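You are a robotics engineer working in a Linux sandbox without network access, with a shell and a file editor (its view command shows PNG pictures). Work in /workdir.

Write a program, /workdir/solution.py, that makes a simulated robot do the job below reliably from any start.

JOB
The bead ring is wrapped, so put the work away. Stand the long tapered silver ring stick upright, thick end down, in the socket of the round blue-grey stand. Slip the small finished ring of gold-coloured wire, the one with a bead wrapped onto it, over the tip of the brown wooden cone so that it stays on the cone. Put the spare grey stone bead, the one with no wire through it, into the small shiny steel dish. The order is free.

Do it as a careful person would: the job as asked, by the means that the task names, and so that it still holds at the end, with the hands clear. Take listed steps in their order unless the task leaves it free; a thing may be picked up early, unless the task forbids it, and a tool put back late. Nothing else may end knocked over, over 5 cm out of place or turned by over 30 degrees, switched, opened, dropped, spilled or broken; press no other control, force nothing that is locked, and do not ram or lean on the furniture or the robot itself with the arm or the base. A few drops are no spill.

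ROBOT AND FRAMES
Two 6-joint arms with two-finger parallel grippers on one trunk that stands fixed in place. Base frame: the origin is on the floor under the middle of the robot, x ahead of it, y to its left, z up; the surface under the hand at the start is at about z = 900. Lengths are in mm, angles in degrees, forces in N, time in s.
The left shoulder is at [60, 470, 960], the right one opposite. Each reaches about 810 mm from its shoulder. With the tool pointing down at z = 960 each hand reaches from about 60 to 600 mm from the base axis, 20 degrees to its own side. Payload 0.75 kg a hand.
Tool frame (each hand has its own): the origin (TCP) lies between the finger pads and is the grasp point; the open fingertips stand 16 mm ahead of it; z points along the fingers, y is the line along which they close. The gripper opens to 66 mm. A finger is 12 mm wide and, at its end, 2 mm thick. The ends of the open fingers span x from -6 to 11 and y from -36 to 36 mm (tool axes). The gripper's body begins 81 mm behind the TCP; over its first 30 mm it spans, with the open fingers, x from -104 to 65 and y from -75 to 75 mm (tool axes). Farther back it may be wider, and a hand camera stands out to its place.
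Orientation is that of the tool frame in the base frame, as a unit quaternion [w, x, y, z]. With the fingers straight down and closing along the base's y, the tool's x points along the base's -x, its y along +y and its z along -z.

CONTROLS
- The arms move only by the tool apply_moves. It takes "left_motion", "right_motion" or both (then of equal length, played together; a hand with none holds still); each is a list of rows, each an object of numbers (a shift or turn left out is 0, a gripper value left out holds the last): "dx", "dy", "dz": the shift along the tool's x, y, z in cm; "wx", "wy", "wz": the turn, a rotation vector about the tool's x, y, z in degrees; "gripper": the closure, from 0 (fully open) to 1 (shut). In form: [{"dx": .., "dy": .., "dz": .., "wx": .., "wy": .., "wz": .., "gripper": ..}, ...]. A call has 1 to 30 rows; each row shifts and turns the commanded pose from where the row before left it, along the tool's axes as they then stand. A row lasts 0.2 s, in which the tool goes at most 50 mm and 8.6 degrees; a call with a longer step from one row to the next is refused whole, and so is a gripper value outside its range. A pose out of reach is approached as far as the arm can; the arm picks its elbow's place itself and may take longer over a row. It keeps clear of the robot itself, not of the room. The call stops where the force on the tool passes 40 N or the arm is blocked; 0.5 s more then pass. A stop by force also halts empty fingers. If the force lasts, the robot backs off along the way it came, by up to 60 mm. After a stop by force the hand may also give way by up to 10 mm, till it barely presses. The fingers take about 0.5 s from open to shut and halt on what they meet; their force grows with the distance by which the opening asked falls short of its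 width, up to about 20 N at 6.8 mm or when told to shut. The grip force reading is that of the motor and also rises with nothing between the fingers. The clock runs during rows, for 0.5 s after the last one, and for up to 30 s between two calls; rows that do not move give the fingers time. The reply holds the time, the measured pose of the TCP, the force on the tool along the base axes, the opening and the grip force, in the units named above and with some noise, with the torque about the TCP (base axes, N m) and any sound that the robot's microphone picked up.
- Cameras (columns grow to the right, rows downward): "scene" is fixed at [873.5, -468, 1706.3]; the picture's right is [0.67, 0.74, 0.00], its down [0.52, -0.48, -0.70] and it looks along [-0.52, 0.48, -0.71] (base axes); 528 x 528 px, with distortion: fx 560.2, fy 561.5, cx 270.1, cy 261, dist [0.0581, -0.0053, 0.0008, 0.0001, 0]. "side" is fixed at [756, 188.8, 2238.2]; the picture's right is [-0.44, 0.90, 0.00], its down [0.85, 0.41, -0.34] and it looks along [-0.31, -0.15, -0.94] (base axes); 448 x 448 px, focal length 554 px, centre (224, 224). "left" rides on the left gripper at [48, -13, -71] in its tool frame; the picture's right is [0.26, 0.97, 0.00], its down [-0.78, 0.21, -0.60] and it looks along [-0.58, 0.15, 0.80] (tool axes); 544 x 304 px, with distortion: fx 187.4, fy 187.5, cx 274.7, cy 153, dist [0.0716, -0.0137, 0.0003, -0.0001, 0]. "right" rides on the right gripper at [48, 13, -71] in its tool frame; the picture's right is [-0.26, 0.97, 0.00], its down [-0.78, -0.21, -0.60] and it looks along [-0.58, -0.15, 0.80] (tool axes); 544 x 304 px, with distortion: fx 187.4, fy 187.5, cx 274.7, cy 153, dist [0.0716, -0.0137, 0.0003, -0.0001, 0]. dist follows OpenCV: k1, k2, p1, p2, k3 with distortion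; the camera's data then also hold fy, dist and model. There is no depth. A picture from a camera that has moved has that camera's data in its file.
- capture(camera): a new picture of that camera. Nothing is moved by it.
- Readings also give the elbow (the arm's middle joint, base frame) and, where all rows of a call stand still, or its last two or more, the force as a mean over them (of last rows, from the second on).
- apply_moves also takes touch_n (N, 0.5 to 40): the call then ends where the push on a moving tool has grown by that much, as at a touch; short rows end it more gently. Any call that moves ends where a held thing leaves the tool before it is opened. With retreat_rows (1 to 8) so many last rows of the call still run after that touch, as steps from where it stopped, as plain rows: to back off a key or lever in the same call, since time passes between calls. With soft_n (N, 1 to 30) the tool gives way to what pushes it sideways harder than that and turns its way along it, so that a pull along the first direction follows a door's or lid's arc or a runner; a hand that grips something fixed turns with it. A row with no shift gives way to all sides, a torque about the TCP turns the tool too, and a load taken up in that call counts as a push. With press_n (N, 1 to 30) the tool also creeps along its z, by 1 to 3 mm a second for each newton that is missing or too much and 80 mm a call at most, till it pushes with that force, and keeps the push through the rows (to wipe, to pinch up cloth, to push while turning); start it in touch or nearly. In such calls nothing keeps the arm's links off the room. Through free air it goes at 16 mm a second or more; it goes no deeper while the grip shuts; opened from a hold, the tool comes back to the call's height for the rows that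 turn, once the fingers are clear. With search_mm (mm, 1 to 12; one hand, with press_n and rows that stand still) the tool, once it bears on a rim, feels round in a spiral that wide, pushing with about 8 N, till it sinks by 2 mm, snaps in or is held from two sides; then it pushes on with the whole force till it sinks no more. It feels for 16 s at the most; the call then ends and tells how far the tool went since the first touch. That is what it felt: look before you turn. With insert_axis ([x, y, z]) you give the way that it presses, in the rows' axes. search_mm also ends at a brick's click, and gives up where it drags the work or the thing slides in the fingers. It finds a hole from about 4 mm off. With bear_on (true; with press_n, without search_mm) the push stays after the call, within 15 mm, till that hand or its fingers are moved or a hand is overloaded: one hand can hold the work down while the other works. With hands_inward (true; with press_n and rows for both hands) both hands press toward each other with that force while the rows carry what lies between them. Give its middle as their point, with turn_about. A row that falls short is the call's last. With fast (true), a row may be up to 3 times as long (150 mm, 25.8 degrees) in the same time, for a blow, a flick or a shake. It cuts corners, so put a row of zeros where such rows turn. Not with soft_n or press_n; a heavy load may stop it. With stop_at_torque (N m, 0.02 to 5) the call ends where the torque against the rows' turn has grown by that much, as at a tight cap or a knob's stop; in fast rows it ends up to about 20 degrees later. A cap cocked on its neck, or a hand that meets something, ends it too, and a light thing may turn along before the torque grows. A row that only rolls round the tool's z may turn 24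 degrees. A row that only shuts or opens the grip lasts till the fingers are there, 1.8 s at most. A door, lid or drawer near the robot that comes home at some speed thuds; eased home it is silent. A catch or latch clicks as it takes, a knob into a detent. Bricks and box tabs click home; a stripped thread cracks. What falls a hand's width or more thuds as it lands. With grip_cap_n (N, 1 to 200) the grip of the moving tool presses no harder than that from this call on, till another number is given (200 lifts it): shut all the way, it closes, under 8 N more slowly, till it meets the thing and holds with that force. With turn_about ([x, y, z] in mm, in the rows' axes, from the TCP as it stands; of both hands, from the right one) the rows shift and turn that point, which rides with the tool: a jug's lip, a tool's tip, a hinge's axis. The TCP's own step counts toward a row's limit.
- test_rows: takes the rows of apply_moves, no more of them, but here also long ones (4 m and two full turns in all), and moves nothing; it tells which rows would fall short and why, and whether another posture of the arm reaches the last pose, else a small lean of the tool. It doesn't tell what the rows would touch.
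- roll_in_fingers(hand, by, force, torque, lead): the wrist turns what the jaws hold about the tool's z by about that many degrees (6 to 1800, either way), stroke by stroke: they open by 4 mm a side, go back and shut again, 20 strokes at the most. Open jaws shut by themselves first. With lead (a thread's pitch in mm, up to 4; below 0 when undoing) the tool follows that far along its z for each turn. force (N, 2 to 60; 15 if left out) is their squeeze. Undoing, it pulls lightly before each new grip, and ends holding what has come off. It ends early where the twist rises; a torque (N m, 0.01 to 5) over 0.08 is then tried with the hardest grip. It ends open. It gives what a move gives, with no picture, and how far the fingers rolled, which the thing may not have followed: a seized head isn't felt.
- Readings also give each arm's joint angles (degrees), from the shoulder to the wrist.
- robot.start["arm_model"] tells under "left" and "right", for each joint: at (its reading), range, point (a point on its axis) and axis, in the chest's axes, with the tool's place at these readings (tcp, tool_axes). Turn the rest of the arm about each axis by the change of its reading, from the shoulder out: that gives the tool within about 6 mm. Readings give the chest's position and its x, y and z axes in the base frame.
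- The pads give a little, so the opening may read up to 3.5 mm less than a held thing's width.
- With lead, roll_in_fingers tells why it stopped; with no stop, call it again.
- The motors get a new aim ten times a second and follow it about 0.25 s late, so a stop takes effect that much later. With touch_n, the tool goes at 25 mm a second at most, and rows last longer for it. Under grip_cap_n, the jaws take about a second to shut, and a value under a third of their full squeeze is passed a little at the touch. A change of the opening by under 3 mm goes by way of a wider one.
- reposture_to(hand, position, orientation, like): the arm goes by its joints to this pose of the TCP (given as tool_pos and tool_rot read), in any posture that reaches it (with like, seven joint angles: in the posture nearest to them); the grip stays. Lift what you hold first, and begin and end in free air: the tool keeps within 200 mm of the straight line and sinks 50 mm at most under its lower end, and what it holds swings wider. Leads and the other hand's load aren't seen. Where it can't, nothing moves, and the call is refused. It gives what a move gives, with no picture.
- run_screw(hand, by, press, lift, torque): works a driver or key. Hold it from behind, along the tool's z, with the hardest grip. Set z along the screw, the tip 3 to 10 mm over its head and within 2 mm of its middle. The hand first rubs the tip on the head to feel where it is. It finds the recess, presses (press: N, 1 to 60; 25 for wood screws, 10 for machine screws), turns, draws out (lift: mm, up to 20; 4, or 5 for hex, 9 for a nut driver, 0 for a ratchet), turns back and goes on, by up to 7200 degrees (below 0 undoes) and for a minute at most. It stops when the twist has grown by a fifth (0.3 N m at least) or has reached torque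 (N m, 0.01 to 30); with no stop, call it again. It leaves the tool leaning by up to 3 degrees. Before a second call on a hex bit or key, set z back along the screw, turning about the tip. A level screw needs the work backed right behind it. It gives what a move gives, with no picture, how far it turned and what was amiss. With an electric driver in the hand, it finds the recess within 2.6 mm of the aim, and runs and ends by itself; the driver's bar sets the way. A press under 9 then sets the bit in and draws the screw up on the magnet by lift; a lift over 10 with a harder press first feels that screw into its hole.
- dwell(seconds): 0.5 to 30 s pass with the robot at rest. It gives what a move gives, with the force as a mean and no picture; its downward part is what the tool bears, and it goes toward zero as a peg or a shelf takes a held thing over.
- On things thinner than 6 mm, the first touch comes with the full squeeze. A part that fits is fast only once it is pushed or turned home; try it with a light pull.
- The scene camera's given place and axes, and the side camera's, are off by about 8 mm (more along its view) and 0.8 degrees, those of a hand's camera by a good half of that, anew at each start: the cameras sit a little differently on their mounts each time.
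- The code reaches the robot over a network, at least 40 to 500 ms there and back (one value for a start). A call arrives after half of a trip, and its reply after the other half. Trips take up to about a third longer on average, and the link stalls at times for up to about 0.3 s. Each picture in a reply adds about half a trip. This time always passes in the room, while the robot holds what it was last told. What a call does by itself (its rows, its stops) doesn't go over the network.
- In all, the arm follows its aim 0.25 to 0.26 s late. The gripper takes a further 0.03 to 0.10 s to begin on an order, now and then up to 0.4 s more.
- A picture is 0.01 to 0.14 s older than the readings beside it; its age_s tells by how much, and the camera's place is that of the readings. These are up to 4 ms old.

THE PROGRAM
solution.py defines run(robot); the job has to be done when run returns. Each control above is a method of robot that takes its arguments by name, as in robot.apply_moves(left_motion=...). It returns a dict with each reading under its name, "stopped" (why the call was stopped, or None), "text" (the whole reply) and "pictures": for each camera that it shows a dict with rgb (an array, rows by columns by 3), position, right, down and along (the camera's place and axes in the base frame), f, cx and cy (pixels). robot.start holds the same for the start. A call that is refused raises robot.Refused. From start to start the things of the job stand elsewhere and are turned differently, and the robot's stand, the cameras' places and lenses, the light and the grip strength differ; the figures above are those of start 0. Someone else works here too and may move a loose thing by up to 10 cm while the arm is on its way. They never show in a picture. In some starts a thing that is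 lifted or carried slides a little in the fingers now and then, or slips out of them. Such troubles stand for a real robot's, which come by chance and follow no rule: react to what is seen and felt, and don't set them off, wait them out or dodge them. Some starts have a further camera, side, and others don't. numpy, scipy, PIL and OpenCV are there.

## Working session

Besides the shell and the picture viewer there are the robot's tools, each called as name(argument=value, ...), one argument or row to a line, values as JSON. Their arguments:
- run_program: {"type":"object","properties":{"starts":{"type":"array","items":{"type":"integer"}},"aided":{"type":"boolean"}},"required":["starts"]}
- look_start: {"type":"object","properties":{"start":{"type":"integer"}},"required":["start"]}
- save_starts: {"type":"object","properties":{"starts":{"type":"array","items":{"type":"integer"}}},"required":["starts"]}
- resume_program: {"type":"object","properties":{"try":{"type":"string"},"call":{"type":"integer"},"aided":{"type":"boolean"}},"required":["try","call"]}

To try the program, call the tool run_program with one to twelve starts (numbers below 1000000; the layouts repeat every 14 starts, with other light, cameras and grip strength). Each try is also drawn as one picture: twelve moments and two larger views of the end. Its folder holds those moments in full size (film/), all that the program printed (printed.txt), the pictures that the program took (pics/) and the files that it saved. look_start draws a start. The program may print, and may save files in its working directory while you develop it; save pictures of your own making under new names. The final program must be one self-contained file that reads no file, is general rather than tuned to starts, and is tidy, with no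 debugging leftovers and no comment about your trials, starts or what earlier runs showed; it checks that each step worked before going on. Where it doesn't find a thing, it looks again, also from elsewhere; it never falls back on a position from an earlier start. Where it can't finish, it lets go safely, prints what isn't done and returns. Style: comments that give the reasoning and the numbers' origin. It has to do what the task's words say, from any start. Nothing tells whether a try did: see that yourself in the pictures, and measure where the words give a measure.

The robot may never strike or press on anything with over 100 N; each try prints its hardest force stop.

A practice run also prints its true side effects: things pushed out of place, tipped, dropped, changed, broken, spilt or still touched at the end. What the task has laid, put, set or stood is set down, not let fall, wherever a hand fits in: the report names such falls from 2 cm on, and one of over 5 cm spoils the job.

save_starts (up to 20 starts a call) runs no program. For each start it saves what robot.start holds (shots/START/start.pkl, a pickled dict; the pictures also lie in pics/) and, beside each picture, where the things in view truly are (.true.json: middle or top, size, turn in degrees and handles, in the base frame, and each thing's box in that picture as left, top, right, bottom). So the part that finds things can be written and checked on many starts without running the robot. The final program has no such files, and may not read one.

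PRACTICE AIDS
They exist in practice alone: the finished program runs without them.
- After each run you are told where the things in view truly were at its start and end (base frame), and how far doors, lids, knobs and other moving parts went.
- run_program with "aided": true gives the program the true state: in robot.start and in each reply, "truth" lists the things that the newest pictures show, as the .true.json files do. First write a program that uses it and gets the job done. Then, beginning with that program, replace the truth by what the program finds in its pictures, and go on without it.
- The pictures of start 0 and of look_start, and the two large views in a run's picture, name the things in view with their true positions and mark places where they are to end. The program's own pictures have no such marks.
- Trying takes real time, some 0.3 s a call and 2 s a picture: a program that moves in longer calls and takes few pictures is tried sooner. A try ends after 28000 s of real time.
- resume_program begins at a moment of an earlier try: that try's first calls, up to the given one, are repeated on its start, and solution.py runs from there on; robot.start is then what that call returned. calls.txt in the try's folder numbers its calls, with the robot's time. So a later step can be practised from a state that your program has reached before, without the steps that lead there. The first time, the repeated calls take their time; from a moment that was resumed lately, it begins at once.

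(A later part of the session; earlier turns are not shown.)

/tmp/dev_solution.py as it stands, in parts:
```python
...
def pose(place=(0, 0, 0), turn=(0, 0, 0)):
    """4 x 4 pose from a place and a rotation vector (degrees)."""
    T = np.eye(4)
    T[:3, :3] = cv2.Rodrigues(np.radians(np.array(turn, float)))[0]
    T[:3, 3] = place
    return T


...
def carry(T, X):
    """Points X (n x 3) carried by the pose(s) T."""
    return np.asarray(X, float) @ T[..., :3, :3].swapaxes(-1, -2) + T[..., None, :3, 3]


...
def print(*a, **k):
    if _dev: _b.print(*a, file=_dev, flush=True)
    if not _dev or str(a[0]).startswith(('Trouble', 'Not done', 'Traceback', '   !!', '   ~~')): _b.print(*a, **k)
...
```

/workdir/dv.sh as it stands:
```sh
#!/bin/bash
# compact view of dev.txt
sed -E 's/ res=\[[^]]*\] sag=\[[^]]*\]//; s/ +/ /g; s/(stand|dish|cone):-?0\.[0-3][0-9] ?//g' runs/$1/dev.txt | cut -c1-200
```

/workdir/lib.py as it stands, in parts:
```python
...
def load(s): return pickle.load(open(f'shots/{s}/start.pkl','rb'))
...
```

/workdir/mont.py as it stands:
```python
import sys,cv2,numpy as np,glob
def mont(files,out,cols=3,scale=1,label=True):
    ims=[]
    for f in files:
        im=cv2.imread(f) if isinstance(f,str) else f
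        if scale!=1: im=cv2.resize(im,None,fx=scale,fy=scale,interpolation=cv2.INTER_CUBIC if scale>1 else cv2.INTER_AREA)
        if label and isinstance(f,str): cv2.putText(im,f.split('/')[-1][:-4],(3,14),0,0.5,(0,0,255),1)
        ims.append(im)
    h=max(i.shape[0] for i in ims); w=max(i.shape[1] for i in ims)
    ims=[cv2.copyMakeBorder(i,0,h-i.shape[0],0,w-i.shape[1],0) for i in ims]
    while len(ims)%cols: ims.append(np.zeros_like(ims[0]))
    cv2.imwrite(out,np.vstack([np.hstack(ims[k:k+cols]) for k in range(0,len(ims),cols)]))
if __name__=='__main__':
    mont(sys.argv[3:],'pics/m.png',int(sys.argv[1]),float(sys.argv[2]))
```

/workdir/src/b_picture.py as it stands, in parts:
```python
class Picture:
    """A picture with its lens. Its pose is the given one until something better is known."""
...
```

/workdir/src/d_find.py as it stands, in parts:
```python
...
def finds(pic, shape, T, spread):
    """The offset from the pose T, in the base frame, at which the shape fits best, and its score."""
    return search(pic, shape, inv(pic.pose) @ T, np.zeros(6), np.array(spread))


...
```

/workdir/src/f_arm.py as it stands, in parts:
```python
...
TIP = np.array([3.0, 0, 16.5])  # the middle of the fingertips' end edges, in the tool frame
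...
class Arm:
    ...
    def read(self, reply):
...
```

run_program(
  starts=[54,55,56,57],
  aided=true,
)

```text
start 54: the program ran to its end; ended at 471 s after 154 calls; force stops 0; side effects: ring cone was pushed out of place; picture: runs/019_start54/film.png
truly, at the start (base frame, mm): stone bead middle [372.0, -311.0, 903.0], turned 133.0 degrees; weighing dish middle [458.0, -371.0, 915.0], turned -45.0 degrees; wrapped bead ring middle [300.0, 126.0, 904.0], turned 132.0 degrees; ring cone middle [423.0, 220.0, 939.0], turned -25.0 degrees; ring stick middle [645.0, -161.0, 910.0], turned -90.0 degrees; ring stick stand socket top [360.0, -20.0, 912.0], turned -90.0 degrees; ring stick stand middle [360.0, -20.0, 930.0], turned -90.0 degrees
truly, at the end (base frame, mm): stone bead middle [370.0, -385.0, 907.0], turned 7.0 degrees; weighing dish middle [370.0, -385.0, 915.0], turned -46.0 degrees; wrapped bead ring middle [351.0, 170.0, 943.0], turned 138.0 degrees; ring cone middle [354.0, 168.0, 939.0], turned -23.0 degrees; ring stick middle [360.0, -20.0, 1057.0], turned -42.0 degrees; ring stick stand socket top [360.0, -20.0, 912.0], turned -90.0 degrees; rawhide mallet middle [563.0, 591.0, 919.0], turned 86.0 degrees; steel bench block middle [630.0, 400.0, 909.0], turned -82.0 degrees
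truly, parts that move: rings drawer slides from 0 (shut) to 340 (open) mm: 0 at the start, 0 to 0 on the way, 0 at the end; green ring box lid turns from 0 (shut) to 95 (open) degrees: -0 at the start, -0 to -0 on the way, -0 at the end; chain-nose pliers handle turns from 34 (shut) to 0 (open) degrees: 34 at the start, 34 to 34 on the way, 34 at the end; wire nippers handle turns from 20 (shut) to 0 (open) degrees: 20 at the start, 20 to 20 on the way, 20 at the end; measuring drawer slides from 0 (shut) to 340 (open) mm: 0 at the start, 0 to 0 on the way, 0 at the end

start 55: the program ran to its end; ended at 548 s after 184 calls; force stops 0; side effects: weigh dish was pushed out of place; ring cone was pushed out of place; picture: runs/019_start55/film.png
truly, at the start (base frame, mm): stone bead middle [285.0, -99.0, 903.0], turned -45.0 degrees; weighing dish middle [329.0, -239.0, 915.0], turned 71.0 degrees; wrapped bead ring middle [282.0, 14.0, 904.0], turned -162.0 degrees; ring cone middle [416.0, 153.0, 939.0], turned -112.0 degrees; ring stick middle [645.0, -111.0, 910.0], turned -90.0 degrees; ring stick stand socket top [360.0, 30.0, 912.0], turned -90.0 degrees; ring stick stand middle [360.0, 30.0, 930.0], turned -90.0 degrees
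truly, at the end (base frame, mm): stone bead middle [302.0, -168.0, 907.0], turned 44.0 degrees; weighing dish middle [301.0, -169.0, 915.0], turned 65.0 degrees; wrapped bead ring middle [336.0, 98.0, 942.0], turned 123.0 degrees; ring cone middle [338.0, 96.0, 939.0], turned -90.0 degrees; ring stick middle [359.0, 28.0, 1057.0], turned -39.0 degrees; ring stick stand socket top [359.0, 28.0, 912.0], turned -89.0 degrees; steel bench block middle [630.0, 450.0, 909.0], turned -82.0 degrees; wire tail middle [310.0, 92.0, 937.0], turned 121.0 degrees; measuring drawer middle [456.0, -645.0, 767.0], slid to 0.0 (shut 0.0, open 340.0)
truly, parts that move: wire nippers handle turns from 20 (shut) to 0 (open) degrees: 20 at the start, 20 to 20 on the way, 20 at the end; rings drawer slides from 0 (shut) to 340 (open) mm: 0 at the start, 0 to 0 on the way, 0 at the end; measuring drawer slides from 0 (shut) to 340 (open) mm: 0 at the start, 0 to 0 on the way, 0 at the end
Trouble: the dish is out of sight
Trouble: the dish is out of sight

start 56: the program ran to its end; ended at 592 s after 190 calls; force stops 0; side effects: ring cone was pushed out of place; weigh dish was pushed out of place; picture: runs/019_start56/film.png
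truly, at the start (base frame, mm): stone bead middle [255.0, -116.0, 903.0], turned -6.0 degrees; weighing dish middle [457.0, -153.0, 915.0], turned 130.0 degrees; wrapped bead ring middle [317.0, 301.0, 904.0], turned -1.0 degrees; ring cone middle [420.0, 323.0, 939.0], turned -112.0 degrees; ring stick middle [645.0, 39.0, 910.0], turned -90.0 degrees; ring stick stand socket top [360.0, 180.0, 912.0], turned -90.0 degrees; ring stick stand middle [360.0, 180.0, 930.0], turned -90.0 degrees
truly, at the end (base frame, mm): weighing dish middle [320.0, -130.0, 915.0], turned 126.0 degrees; wrapped bead ring middle [350.0, 311.0, 942.0], turned 153.0 degrees; ring cone middle [353.0, 309.0, 939.0], turned -108.0 degrees; ring stick middle [360.0, 180.0, 1057.0], turned -132.0 degrees; ring stick stand socket top [360.0, 180.0, 912.0], turned -90.0 degrees; ring stick stand middle [360.0, 180.0, 930.0], turned -90.0 degrees; bench brush middle [641.0, -512.0, 907.0], turned 5.0 degrees
truly, parts that move: measuring drawer slides from 0 (shut) to 340 (open) mm: 0 at the start, 0 to 0 on the way, 0 at the end; chain-nose pliers handle turns from 34 (shut) to 0 (open) degrees: 34 at the start, 34 to 34 on the way, 34 at the end; wire nippers handle turns from 20 (shut) to 0 (open) degrees: 20 at the start, 20 to 20 on the way, 20 at the end
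Trouble: the dish is out of sight
Trouble: the dish is out of sight

start 57: the program ran to its end; ended at 379 s after 128 calls; force stops 0; side effects: weigh dish was pushed out of place; picture: runs/019_start57/film.png
truly, at the start (base frame, mm): stone bead middle [285.0, -406.0, 903.0], turned -43.0 degrees; weighing dish middle [469.0, -376.0, 915.0], turned -32.0 degrees; wrapped bead ring middle [369.0, 69.0, 904.0], turned -59.0 degrees; ring cone middle [436.0, 23.0, 939.0], turned -106.0 degrees; ring stick middle [645.0, -211.0, 910.0], turned -90.0 degrees; ring stick stand socket top [360.0, -70.0, 912.0], turned -90.0 degrees; rawhide mallet middle [563.0, 541.0, 919.0], turned 86.0 degrees; steel bench block middle [630.0, 350.0, 909.0], turned -82.0 degrees; ring stick stand middle [360.0, -70.0, 930.0], turned -90.0 degrees; green ring box lid middle [720.0, 490.0, 932.0], turned to -0.0 degrees (shut 0.0, open 95.0); ring box middle [720.0, 490.0, 912.0], turned -90.0 degrees
truly, at the end (base frame, mm): stone bead middle [332.0, -347.0, 907.0], turned -65.0 degrees; weighing dish middle [333.0, -347.0, 915.0], turned -80.0 degrees; wrapped bead ring middle [439.0, 20.0, 942.0], turned -49.0 degrees; ring cone middle [436.0, 23.0, 939.0], turned -106.0 degrees; ring stick middle [360.0, -70.0, 1057.0], turned -44.0 degrees; ring stick stand socket top [360.0, -70.0, 912.0], turned -90.0 degrees; rawhide mallet middle [563.0, 541.0, 919.0], turned 86.0 degrees; steel bench block middle [630.0, 350.0, 909.0], turned -82.0 degrees
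truly, parts that move: green ring box lid turns from 0 (shut) to 95 (open) degrees: -0 at the start, -0 to -0 on the way, -0 at the end; measuring drawer slides from 0 (shut) to 340 (open) mm: 0 at the start, 0 to 0 on the way, 0 at the end; chain-nose pliers handle turns from 34 (shut) to 0 (open) degrees: 34 at the start, 34 to 34 on the way, 34 at the end; wire nippers handle turns from 20 (shut) to 0 (open) degrees: 20 at the start, 20 to 20 on the way, 20 at the end
```

```bash
cd /workdir; for s in 55 56 57; do echo == $s; ./dv.sh 019_start$s | awk '/CROWDED ring/{f=1} f' | grep -E "Trouble|GRIP|make_room|'bead',\) ok|'dish',\)|put_bead|FINDS" | head -24 | cut -c1-170; done; grep -h CROWD runs/019_start5*/dev.txt
```

```text
== 55
 LOOK 65 l ('bead',) ok 3.4s stand:0.77 [m0 d1.6 n78 r0.26] cone:0.70 [m0 d0.4 n30 r0.25] dish:0.89 stand:0.77 bead*:0.42 bead*:0.78 ring*:0.44 [m0 d0.1 n40 r0.26]
 LOOK 68 r ('dish',) ok 1.0s stand:0.79 [m0 d1.1 n101 r0.34] cone:0.58 dish:0.73 [m0 d0.5 n60 r0.48]
 69 r t=245 line<make_room to=[ 296. -137. 929.] err=[-3.1 1.4 0.1] f=[-2. -2. -3.] gap=0.0
 70 r t=250 line<make_room to=[ 308. -195. 928.] err=[ 0.3 -0.8 -1.9] f=[ 3. 4. -1.] gap=0.0
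 71 r t=254 line<make_room to=[ 302. -167. 1003.] err=[ 0.2 -1.4 -3.9] f=[ 4. 5. -1.] gap=0.0
 LOOK 73 r ('bead',) ok 1.9s stand:0.85 [m0 d0.9 n93 r0.27] cone:0.83 [m0 d0.4 n74 r0.26] dish:0.97 [m1 d3.8 n51 r0.35] bead:0.92 [m5 d2.3 n40 r0.26]
 LOOK 75 r ('bead',) ok 0.9s dish:0.66 [m0 d0.7 n50 r0.24] bead:0.91 [m2 d1.2 n40 r0.20]
 LOOK 79 r ('bead',) ok 0.7s dish:0.60 bead:0.80 [m1 d0.7 n40 r0.21]
 80 r GRIP (0, 6) gap=13.1 gf=5.1 tip=[285.3 -97.4 901.1]
 LOOK 84 r ('dish',) ok 2.3s dish:0.53 [m0 d1.1 n54 r0.35]
 85 r t=294 line<put_bead to=[ 303. -168. 924.] err=[-1.5 -1.4 2.8] f=[-4. -3. -1.] gap=11.3
 LOOK 86 r ('dish',) MISS 4.1s dish:0.45 dish:0.41 
Trouble: the dish is out of sight
 LOOK 90 r ('dish',) ok 2.1s dish:0.52 [m0 d0.5 n53 r0.26]
 91 r t=310 line<put_bead to=[ 302. -168. 924.] err=[-0.1 0.3 0.2] f=[1. 4. 1.] gap=11.3
 LOOK 92 r ('dish',) MISS 4.5s dish:0.44 dish:0.44 
Trouble: the dish is out of sight
 LOOK 96 r ('dish',) ok 2.6s dish:0.52 [m0 d0.6 n51 r0.29]
 97 r t=328 line<put_bead to=[ 302. -168. 924.] err=[-0.8 -1.2 2.3] f=[-2. -2. -1.] gap=11.3
 LOOK 98 r ('dish',) ok 3.1s dish:0.48 [m2 d0.9 n44 r0.48]
 99 r GRIP (25.3,) gap=25.2 gf=0.1 tip=[ 300. -171. 909.7]
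 LOOK 102 r ('dish',) ok 1.5s stand:0.57 dish:0.96 [m0 d1.4 n72 r0.40]
 FINDS [ 1.45 1.49 0. 0. 0. 49.72] 0.95
113 l GRIP (0, 10) gap=20.1 gf=9.0 tip=[286. 14.6 901. ]
== 56
 FINDS [4.33 3.41 2.61 0. 0. 0. ] 0.14
 LOOK 71 l ('bead',) ok 1.2s dish:0.99 [m1 d2.9 n72 r0.50] bead*:0.70 [m0 d0.0 n40 r0.27]
 LOOK 74 r ('dish',) ok 1.7s dish:0.66 [m0 d0.4 n55 r0.39]
 75 r t=267 line<make_room to=[ 290. -127. 928.] err=[-1.5 1.3 1.2] f=[4. 4. 2.] gap=0.0
 76 r t=272 line<make_room to=[ 348. -137. 928.] err=[-1.2 0.5 -0.7] f=[-2. -2. 0.] gap=0.0
 77 r t=276 line<make_room to=[ 320. -132. 1003.] err=[-0.1 1.1 -4.1] f=[ 3. 4. -0.] gap=0.0
 LOOK 79 r ('bead',) ok 1.1s dish:0.72 [m1 d2.4 n58 r0.47] bead:0.87 [m1 d1.4 n39 r0.20]
 LOOK 81 r ('bead',) ok 0.5s bead:0.83 [m1 d2.1 n39 r0.25]
 LOOK 85 r ('bead',) ok 0.6s bead:0.68 [m2 d2.3 n36 r0.27]
 86 r GRIP (0, 6) gap=10.8 gf=8.6 tip=[ 249.4 -121.9 902.7]
 LOOK 89 r ('dish',) ok 1.9s dish:0.61 [m1 d2.3 n53 r0.45]
 90 r t=315 line<put_bead to=[ 321. -134. 925.] err=[0.4 0.1 2.7] f=[-4. -5. -1.] gap=10.8
 LOOK 91 r ('dish',) MISS 3.6s dish:0.44 dish:0.43 
Trouble: the dish is out of sight
 LOOK 95 r ('dish',) ok 1.8s dish:0.59 [m0 d1.1 n53 r0.38]
 96 r t=333 line<put_bead to=[ 321. -134. 925.] err=[1.1 0.7 1.9] f=[1. 0. 1.] gap=10.8
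 LOOK 97 r ('dish',) MISS 3.4s dish:0.43 dish:0.44 
Trouble: the dish is out of sight
 LOOK 101 r ('dish',) ok 1.9s dish:0.60 [m0 d1.0 n54 r0.38]
102 r t=350 line<put_bead to=[ 321. -134. 925.] err=[0.8 0.5 1.1] f=[-1. -2. -2.] gap=10.8
 LOOK 103 r ('dish',) ok 2.5s dish:0.45 [m6 d1.8 n41 r0.59]
104 r GRIP (24.8,) gap=25.0 gf=0.1 tip=[ 320.8 -135.6 907.8]
 LOOK 107 r ('dish',) ok 1.5s stand:0.47 dish:0.97 [m0 d1.2 n72 r0.50]
 FINDS [-0.04 -0.34 0. 0. 0. 61.95] 0.97
== 57
CROWDED bead 68.69567473315837 [ 377.17 -387.52  899.95]
CROWDED ring 116.21641535720411 [333.37 149.48 900.08]
CROWDED bead 111.08057228045075 [ 291.91 -138.68  899.92]
CROWDED ring 208.92063807824712 [335.6   95.91 900.03]
CROWDED bead 167.84661748990172 [ 289.91 -129.48  899.93]
CROWDED ring 69.170758275532 [353.08 305.4  900.01]
CROWDED bead 150.11103067065145 [ 338.06 -343.43  899.98]
```

```bash
cd /workdir; timeout 100 python3 mont.py 2 0.75 runs/019_start55/o0{84,86}.jpg runs/019_start56/o0{89,91}.jpg
```

```text
(no output)
```

View /workdir/pics/m.png

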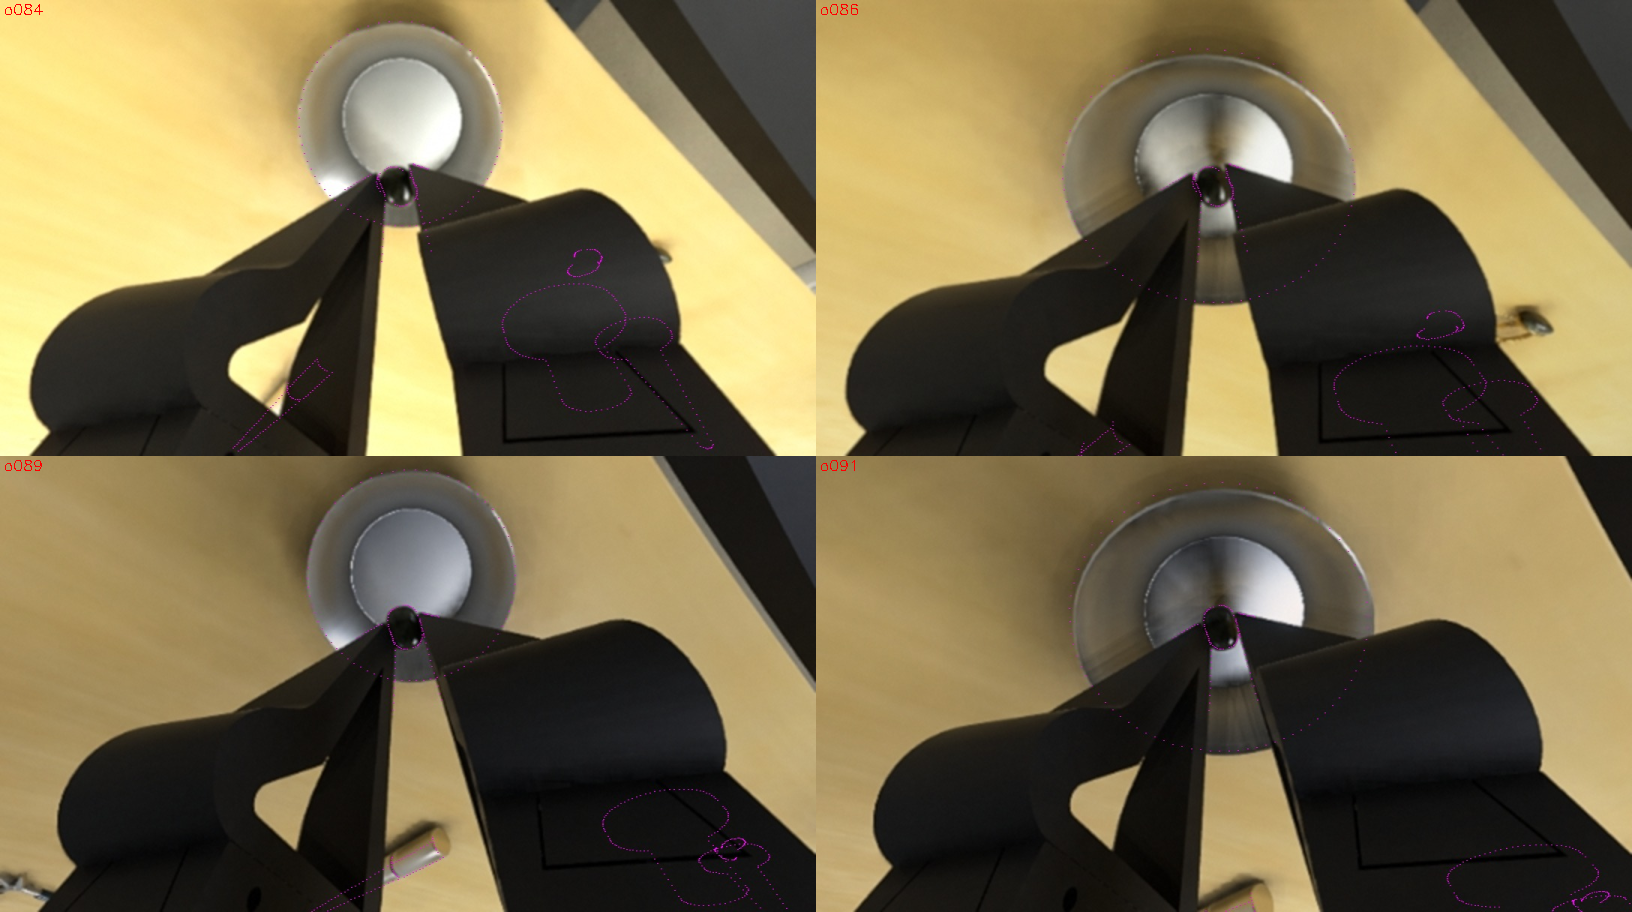

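```bash
cd /workdir; cat > t48.py <<'E'
import pickle,numpy as np,cv2,glob,sys,os
exec(''.join(open(f).read() for f in sorted(glob.glob('src/[a-z]_*.py'))))
np.set_printoptions(suppress=True,precision=2,linewidth=200)
L=pickle.load(open('runs/016_start40/log.pkl','rb'))
# pictures with the bead in the fingers and no dish under the hand: try the dish where put_bead would expect it
for i in (26,28,34,36,38,40,44,50,54):
    r=L[i][2]; pic=Picture(r['pictures']['right'])
    w,x,y,z=L[i-1][2]['right_tool_rot']; T=pose(L[i-1][2]['right_tool_pos'],Rotation.from_quat((x,y,z,w)).as_rotvec(True))
    print(i,[round(float(finds(pic,dish_shape,pose(carry(T,[TIP])[0]-(0,0,h)),(7,7,6,2,2,0))[1]),2) for h in (8,53,115)])
E
timeout 200 python3 t48.py
```

```text
26 [-0.27, -0.39, -0.35]
28 [-0.25, -0.36, -0.36]
34 [-0.24, -0.37, -0.34]
36 [-0.22, -0.39, -0.32]
38 [-0.26, -0.4, -0.34]
40 [-0.28, -0.41, -0.35]
44 [-0.27, -0.41, -0.35]
50 [-0.26, -0.23, -0.36]
54 [-0.09, -0.3, -0.31]
```

```bash
cd /workdir && wc -l src/*.py && cat build.sh && cat src/g_bench.py
```

```text
   56 src/a_head.py
   68 src/b_picture.py
  195 src/c_shapes.py
  110 src/d_find.py
   80 src/e_belief.py
  191 src/f_arm.py
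  289 src/g_bench.py
  432 src/h_jobs.py
 1421 total
#!/bin/bash
# build.sh dev|final
cd /workdir
cat src/[a-z]_*.py > solution.py
[ "$1" = final ] || cat dev/wrap.py >> solution.py
python3 -m py_compile solution.py && wc -l solution.py


# ---------------------------------------------------------------- the bench and what is on it

SHAPES = dict(stand=stand_shape, cone=cone_shape, dish=dish_shape,
              bead=bead_shape, ring=ring_shape, stick=lying_stick_shape)
RESTS = dict(bead=(3, 0), ring=(3.2, -10), stick=(11.3, 1.8))  # height and pitch of a lying thing
POSTS = dict(stand=((45, 12), (22, 60)), cone=((27, 8), (12, 78)), dish=((42, 29),))  # radius, height
SPINE = np.outer(np.linspace(0, 290, 16) - BALANCE, [1, 0, 0])  # points along the stick, thick end first
# How far a thing may sit off in the fingers (standard deviations, as for frame()).
SLACK = dict(bead=(2, 1, 1.5, 3, 8, 8), ring=(1.5, 0.8, 1, 3, 8, 6), stick=(4, 1, 2, 0, 3, 0.7))
PARK = (240, 0, 190)  # from its own shoulder: there a hand is out of the other's way and of the cameras' view


def matched(pic, name, x, y, yaw=0):
    """The pose and score of a thing that rests on the bench near a likely spot."""
    height, pitch = RESTS.get(name, (0, 0))
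    # Part of the stick may be hidden, so its line is found first, and then the groove along it.
    spreads = dict(bead=[(3, 3, 0, 0, 0, 90)], ring=[(4, 4, 0, 0, 0, 180)],
                   stick=[(10, 18, 0, 0, 0, 4), (110, 1.5, 0, 0, 0, 0.5), (5, 4, 0, 0, 0, 2)])
    pivot = STONE * (name == 'ring')  # the ring is spotted by its stone, and may lie all round it
    start = (0, 0, height - pivot * np.sin(np.radians(pitch)), 0, pitch, 0)
    for spread in spreads.get(name, [(14, 14, 15, 3, 3, 0)]):
        level = pose((x, y, TABLE), (0, 0, yaw))
        v, score = search(pic, shifted(SHAPES[name], -pivot), inv(pic.pose) @ level, start, spread)
        x, y, _, _, _, yaw = v = numbers(level @ frame(v) @ pose((-pivot, 0, 0)))
    return v, score


def candidates(pic, name, within=np.inf):
    """Poses, best first, of what looks like the thing no farther than within mm from the camera."""
    found = [matched(pic, name, *spot) for spot in spots(pic, name)
             if norm(pic.pose[:3, 3] - (*spot[:2], TABLE)) < within]
    found = sorted((f for f in found if f[1] > 0.55), key=lambda f: -f[1])
    # The dish's rim and the stand's foot make grey circles of the same size. Only the stand has
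    # a dark socket, and a neck that sticks out of the circle.
    if name == 'stand':
        found = [f for f in found if finds(pic, socket_shape, frame(f[0]), (3, 3, 3, 0, 0, 0))[1] > 0.7]
    if name == 'dish':
        feet = [pic.on_plane(pic.project(v[:3] + (0, 0, 29))[0], TABLE + 10) for v, _ in found]
        found = [f for f, X in zip(found, feet) if matched(pic, 'stand', *X[:2])[1] < min(0.55, f[1] - 0.2)]
    if name == 'bead':  # the ring has just such a stone, but its wire shows too
        found = [f for f in found if matched(pic, 'ring', *f[0][:2])[1] < min(0.62, f[1] - 0.1)]
    return [v for v, _ in found]


def focus(name, T):
    """The x and y at which to look at a thing with the pose T; of the stick, the handle tells the most."""
    return carry(T, [(-70 * (name == 'stick'), 0, 0)])[0, :2]


class Bench:
    def __init__(self, robot):
        self.robot, self.belief = robot, Belief()
        self.holder = {}    # thing: the arm that holds it; its pose then counts from the tool
        self.swept = set()  # the things for which the whole bench has been searched in vain
        self.slid = set()   # the things that have been slid aside
        self.arms = [Arm(self, side) for side in ('left', 'right')]

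    def place(self, name):
        T = frame(self.belief[name])
        return self.holder[name].tool() @ T if name in self.holder else T

    def where(self, name):
        return self.place(name)[:3, 3]

    def other(self, arm):
        return self.arms[arm is self.arms[0]]

    def nearest(self, *places):
        return min(self.arms, key=lambda arm: max(map(arm.distance, places)))

    def worth_a_look(self, name, X):
        """Leaning by 30 degrees, a hand picks a small thing up at most 690 mm from its shoulder."""
        return X[0] > EDGE - 15 and (name not in SMALL or self.nearest(X).distance(X) < 690)

    def apart(self, name, X):
        return norm(self.where(name)[:2] - X[:2]) if name in self.belief else np.inf

    # -- seeing

    def loosen(self, name):
        """Forgets how sure a thing's pose was: it has been moved, or has slid in the fingers."""
        sigma = SLACK[name] if name in self.holder else (30, 30, 0.3, 0, 0, 20 * (name in RESTS))
        self.belief.reset(name, sigma, self.belief[name])

    def lay(self, name, v):
        """Notes that the thing rests on the bench near the pose v."""
        height, pitch = RESTS.get(name, (0, 0))
        self.belief.reset(name, 0, (*v[:2], TABLE + height, 0, pitch, v[5]))
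        self.loosen(name)

    def hold(self, name, arm):
        v = numbers(inv(arm.tool()) @ self.place(name))
        self.holder[name], arm.taken = arm, arm.tool()
        # The jaws centre it, and turn the stick into line with them.
        self.belief.reset(name, 0, (v[0], 0, *v[2:5], 180 * round(v[5] / 180) if name == 'stick' else v[5]))
        self.loosen(name)

    def release(self, name):
        self.belief.reset(name, 0, numbers(self.place(name)))
        del self.holder[name]

    def calibrate(self, pic, arm):
        """A hand's own fingertips fix its camera's place, provided that nothing lies behind them."""
        def seen():
            return inv(arm.camera()) @ arm.tool()

        def shape(eye):
            return fingers_shape(arm.gap)

        v, score = search(pic, shape, seen(), np.zeros(6), self.belief.spread(seen) + 1)
        return score > 0.85 and self.belief.fit(pic, shape, seen, seen() @ frame(v))

    def track(self, pic, arm, name, needed):
        """Looks for a thing where it is expected, and corrects the belief by it. The outline of
        a half hidden thing may catch on a finger's edge, so it is used only if needed."""
        def seen():
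            return inv(arm.camera()) @ self.place(name)

        held = name in self.holder
        shape = raised_stick_shape if held and name == 'stick' else SHAPES[name]
        slide = 2 * np.array(SLACK[name]) if held else 1
        v, score = search(pic, shape, seen(), np.zeros(6), np.minimum(self.belief.spread(seen), 25) + slide)
        T = seen() @ frame(v)
        if score < (0.45 if needed else 0.65):
            return score >= 0.45
        if self.belief.fit(pic, shape, seen, T):
            return True
        if held:
            self.loosen(name)
        else:
            self.lay(name, numbers(arm.camera() @ T))
        return self.belief.fit(pic, shape, seen, T)

    def spot(self, pic, arm, name, near=None):
        """Looks for a thing anywhere in a hand's picture where it would be large enough to tell,
        or only as far from near as somebody may have moved it."""
        pic.pose = arm.camera()
        for v in candidates(pic, name, 320 if name in SMALL else 420):
            if not self.worth_a_look(name, v) or near is not None and norm(v[:2] - near[:2]) > 120:
                continue
            if name == 'dish' and self.apart('stand', v) < 70:
                continue  # that is the stand's foot, its neck hidden by a finger
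            self.lay(name, v)
            self.belief.fit(pic, SHAPES[name], lambda: inv(arm.camera()) @ self.place(name), inv(pic.pose) @ frame(v))
            return True
        return False

    def look(self, arm, *names):
        """Takes a picture with that hand's camera, corrects the belief by it, and returns it
        if it shows all the things named."""
        pic = Picture(self.robot.capture(camera=arm.side)['pictures'][arm.side])
        arm.reading = pic.pose @ inv(arm.mount)  # the arm may have crept since its last reply
        arm.calibrated = arm.calibrated or self.calibrate(pic, arm)
        missing = set(names)
        for name in dict.fromkeys((*POSTS, *names)):
            known, near = name in self.belief, None
            if known and name not in names:  # it may well be hidden
                near = self.where(name)
                middle = carry(inv(arm.camera()), [near])
                if norm(middle) > 420 or not pic.shows(pic.pixels(middle))[0]:
                    continue
            if (known and self.track(pic, arm, name, name in names)
                    or name not in self.holder and self.spot(pic, arm, name, near)):
                missing.discard(name)
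        pic.pose = arm.camera()
        return None if missing else pic

    def hints(self, name, near):
        """Places at which to look for a thing, the likelier ones first."""
        def ordered(places):
            return places if near is None else sorted(places, key=lambda X: norm(X - near[:2]))

        def likely(pictures):
            pics = [Picture(pictures(camera)) for camera in ('scene', 'side') if camera in start]
            if name in SMALL:  # from afar the ring and the bead are just specks
                return ordered([X[:2] for pic in pics for X in spots(pic, name) if self.worth_a_look(name, X)])
            return ordered([focus(name, frame(v)) for pic in pics for v in candidates(pic, name)])

        start = self.robot.start['pictures']
        if name in self.belief:
            near = focus(name, self.place(name))
            yield near
        else:
            yield from likely(start.get)
        for arm in self.arms:
            if arm not in self.holder.values():
                self.park(arm)
        yield from likely(lambda camera: self.robot.capture(camera=camera)['pictures'][camera])
        if name not in self.swept:  # between the fingers, a hand's camera sees a strip 120 mm wide
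            yield from ordered([np.array((x, y)) for y in range(-500, 501, 100) for x in range(250, 551, 100)])
            self.swept.add(name)

    def view(self, name, X, arm):
        """Takes a close picture of the place X, and returns it if it shows the thing."""
        def over(tilt, turn):  # 130 mm up, the hand clears all that stands on the bench
            return (pose((*X, TABLE)) @ aim(arm.azimuth(X) + turn, tilt)
                    @ pose((15, 0, -130 / np.cos(np.radians(tilt)) - tilt / 3)))

        choice = self.choose(arm, over, leans(50, (0, 30, -30)))
        if choice is None:
            return None
        self.park(self.other(arm))
        if arm not in self.holder.values():
            arm.opening = 66
        arm.travel(over(*choice))
        return self.look(arm, name)

    def inspect(self, name, arm=None, near=None):
        """Searches for a thing, with the given arm or else the nearer one, and returns a close
        picture of it. What shows off to the side has to stand a second look from straight above,
        unless the dish's rim hangs over it."""
        tried = []
        for X in self.hints(name, near):
            for _ in range(3 if all(norm(X - Y) > 35 for Y in tried) else 0):
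                tried.append(X)
                pic = self.view(name, X, arm or self.nearest(X))
                if not pic:
                    break
                X = focus(name, self.place(name))
                if norm(X - tried[-1]) < 45 or name in SMALL and 30 < self.apart('dish', X) < 50:
                    return pic
            self.belief.known.discard(name)
        raise Trouble(f'the {name} is nowhere to be seen')

    # -- keeping clear

    def room(self, arm, T, skip=None):
        """The least distance between the hand, with what it holds, at the poses T and the things;
        without skip, the thing that is being worked on, the bench counts too."""
        X = arm.hull()
        if self.holder.get('stick') is arm:
            X = np.vstack([X, *(carry(frame(self.belief['stick']), SPINE + side) for side in
                                ((0, 12, 0), (0, -12, 0), (0, 0, 12), (0, 0, -12)))])
        X = carry(T, X).reshape(-1, 3)
        posts = [(self.where(name), radius, TABLE + height) for name in POSTS
                 if name in self.belief and name != skip for radius, height in POSTS[name]]
        if 'stick' in self.belief and skip != 'stick' and self.holder.get('stick') is not arm:
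            posts += [(P, 14, P[2] + 13) for P in carry(self.place('stick'), SPINE)]
        return min([X[:, 2].min() - TABLE if skip is None else np.inf] +
                   [np.maximum(norm(X[:, :2] - P[:2], axis=1) - radius, X[:, 2] - top).min() for P, radius, top in posts])

    def choose(self, arm, target, choices, heights=(0,), skip=None):
        """Of the choices (cost, arguments), the arguments of the cheapest target (a pose or several)
        that the arm reaches at all these heights; each mm short of 15 mm of room costs 2.
        None if none will do."""
        best, lowest = None, np.inf
        for cost, arguments in sorted(choices):
            if cost >= lowest:
                break
            T = np.reshape([raised(target(*arguments), height) for height in heights], (-1, 4, 4))
            if all(arm.joints(one, 11) is not None for one in T[::-1]):
                room = self.room(arm, T, skip)
                cost += 2 * max(15 - room, 0)
                if room > 0 and cost < lowest:
                    best, lowest = arguments, cost
        return best

    def parked(self, arm):
        return norm(arm.tool()[:3, 3] - arm.shoulder - PARK) < 40

    def park(self, arm):
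        if not self.parked(arm):
            arm.travel(pose(arm.shoulder + PARK) @ aim(0), speed=8)

    def approach(self, arm, name, target, choices, height):
        """Brings the tool to that height over the best target, which depends on where the named
        thing is, till a look from there agrees. Returns that target, still as a function."""
        self.park(self.other(arm))
        for _ in range(6):
            choice = self.choose(arm, target, choices, (0, height), name)
            if choice is None:
                raise Trouble(f'the {arm.side} arm cannot get at the {name}')
            before = target(*choice)
            arm.travel(raised(before, height))
            if not self.look(arm, name):
                self.inspect(name, arm)
                continue
            change = inv(before) @ target(*choice)
            if norm(change[:3, 3]) < 8 and norm(turn_of(change)) < 12:
                return lambda: target(*choice)
        raise Trouble(f'the {name} does not stay in one place')


def leans(most, turns, back=False):
    """Choices (cost, (tilt, turn)): upright and unturned is best."""
    return [(abs(tilt) / 5 + abs(turn) / 30, (tilt, turn))
            for tilt in range(-most if back else 0, most + 1, 5) for turn in turns]
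```

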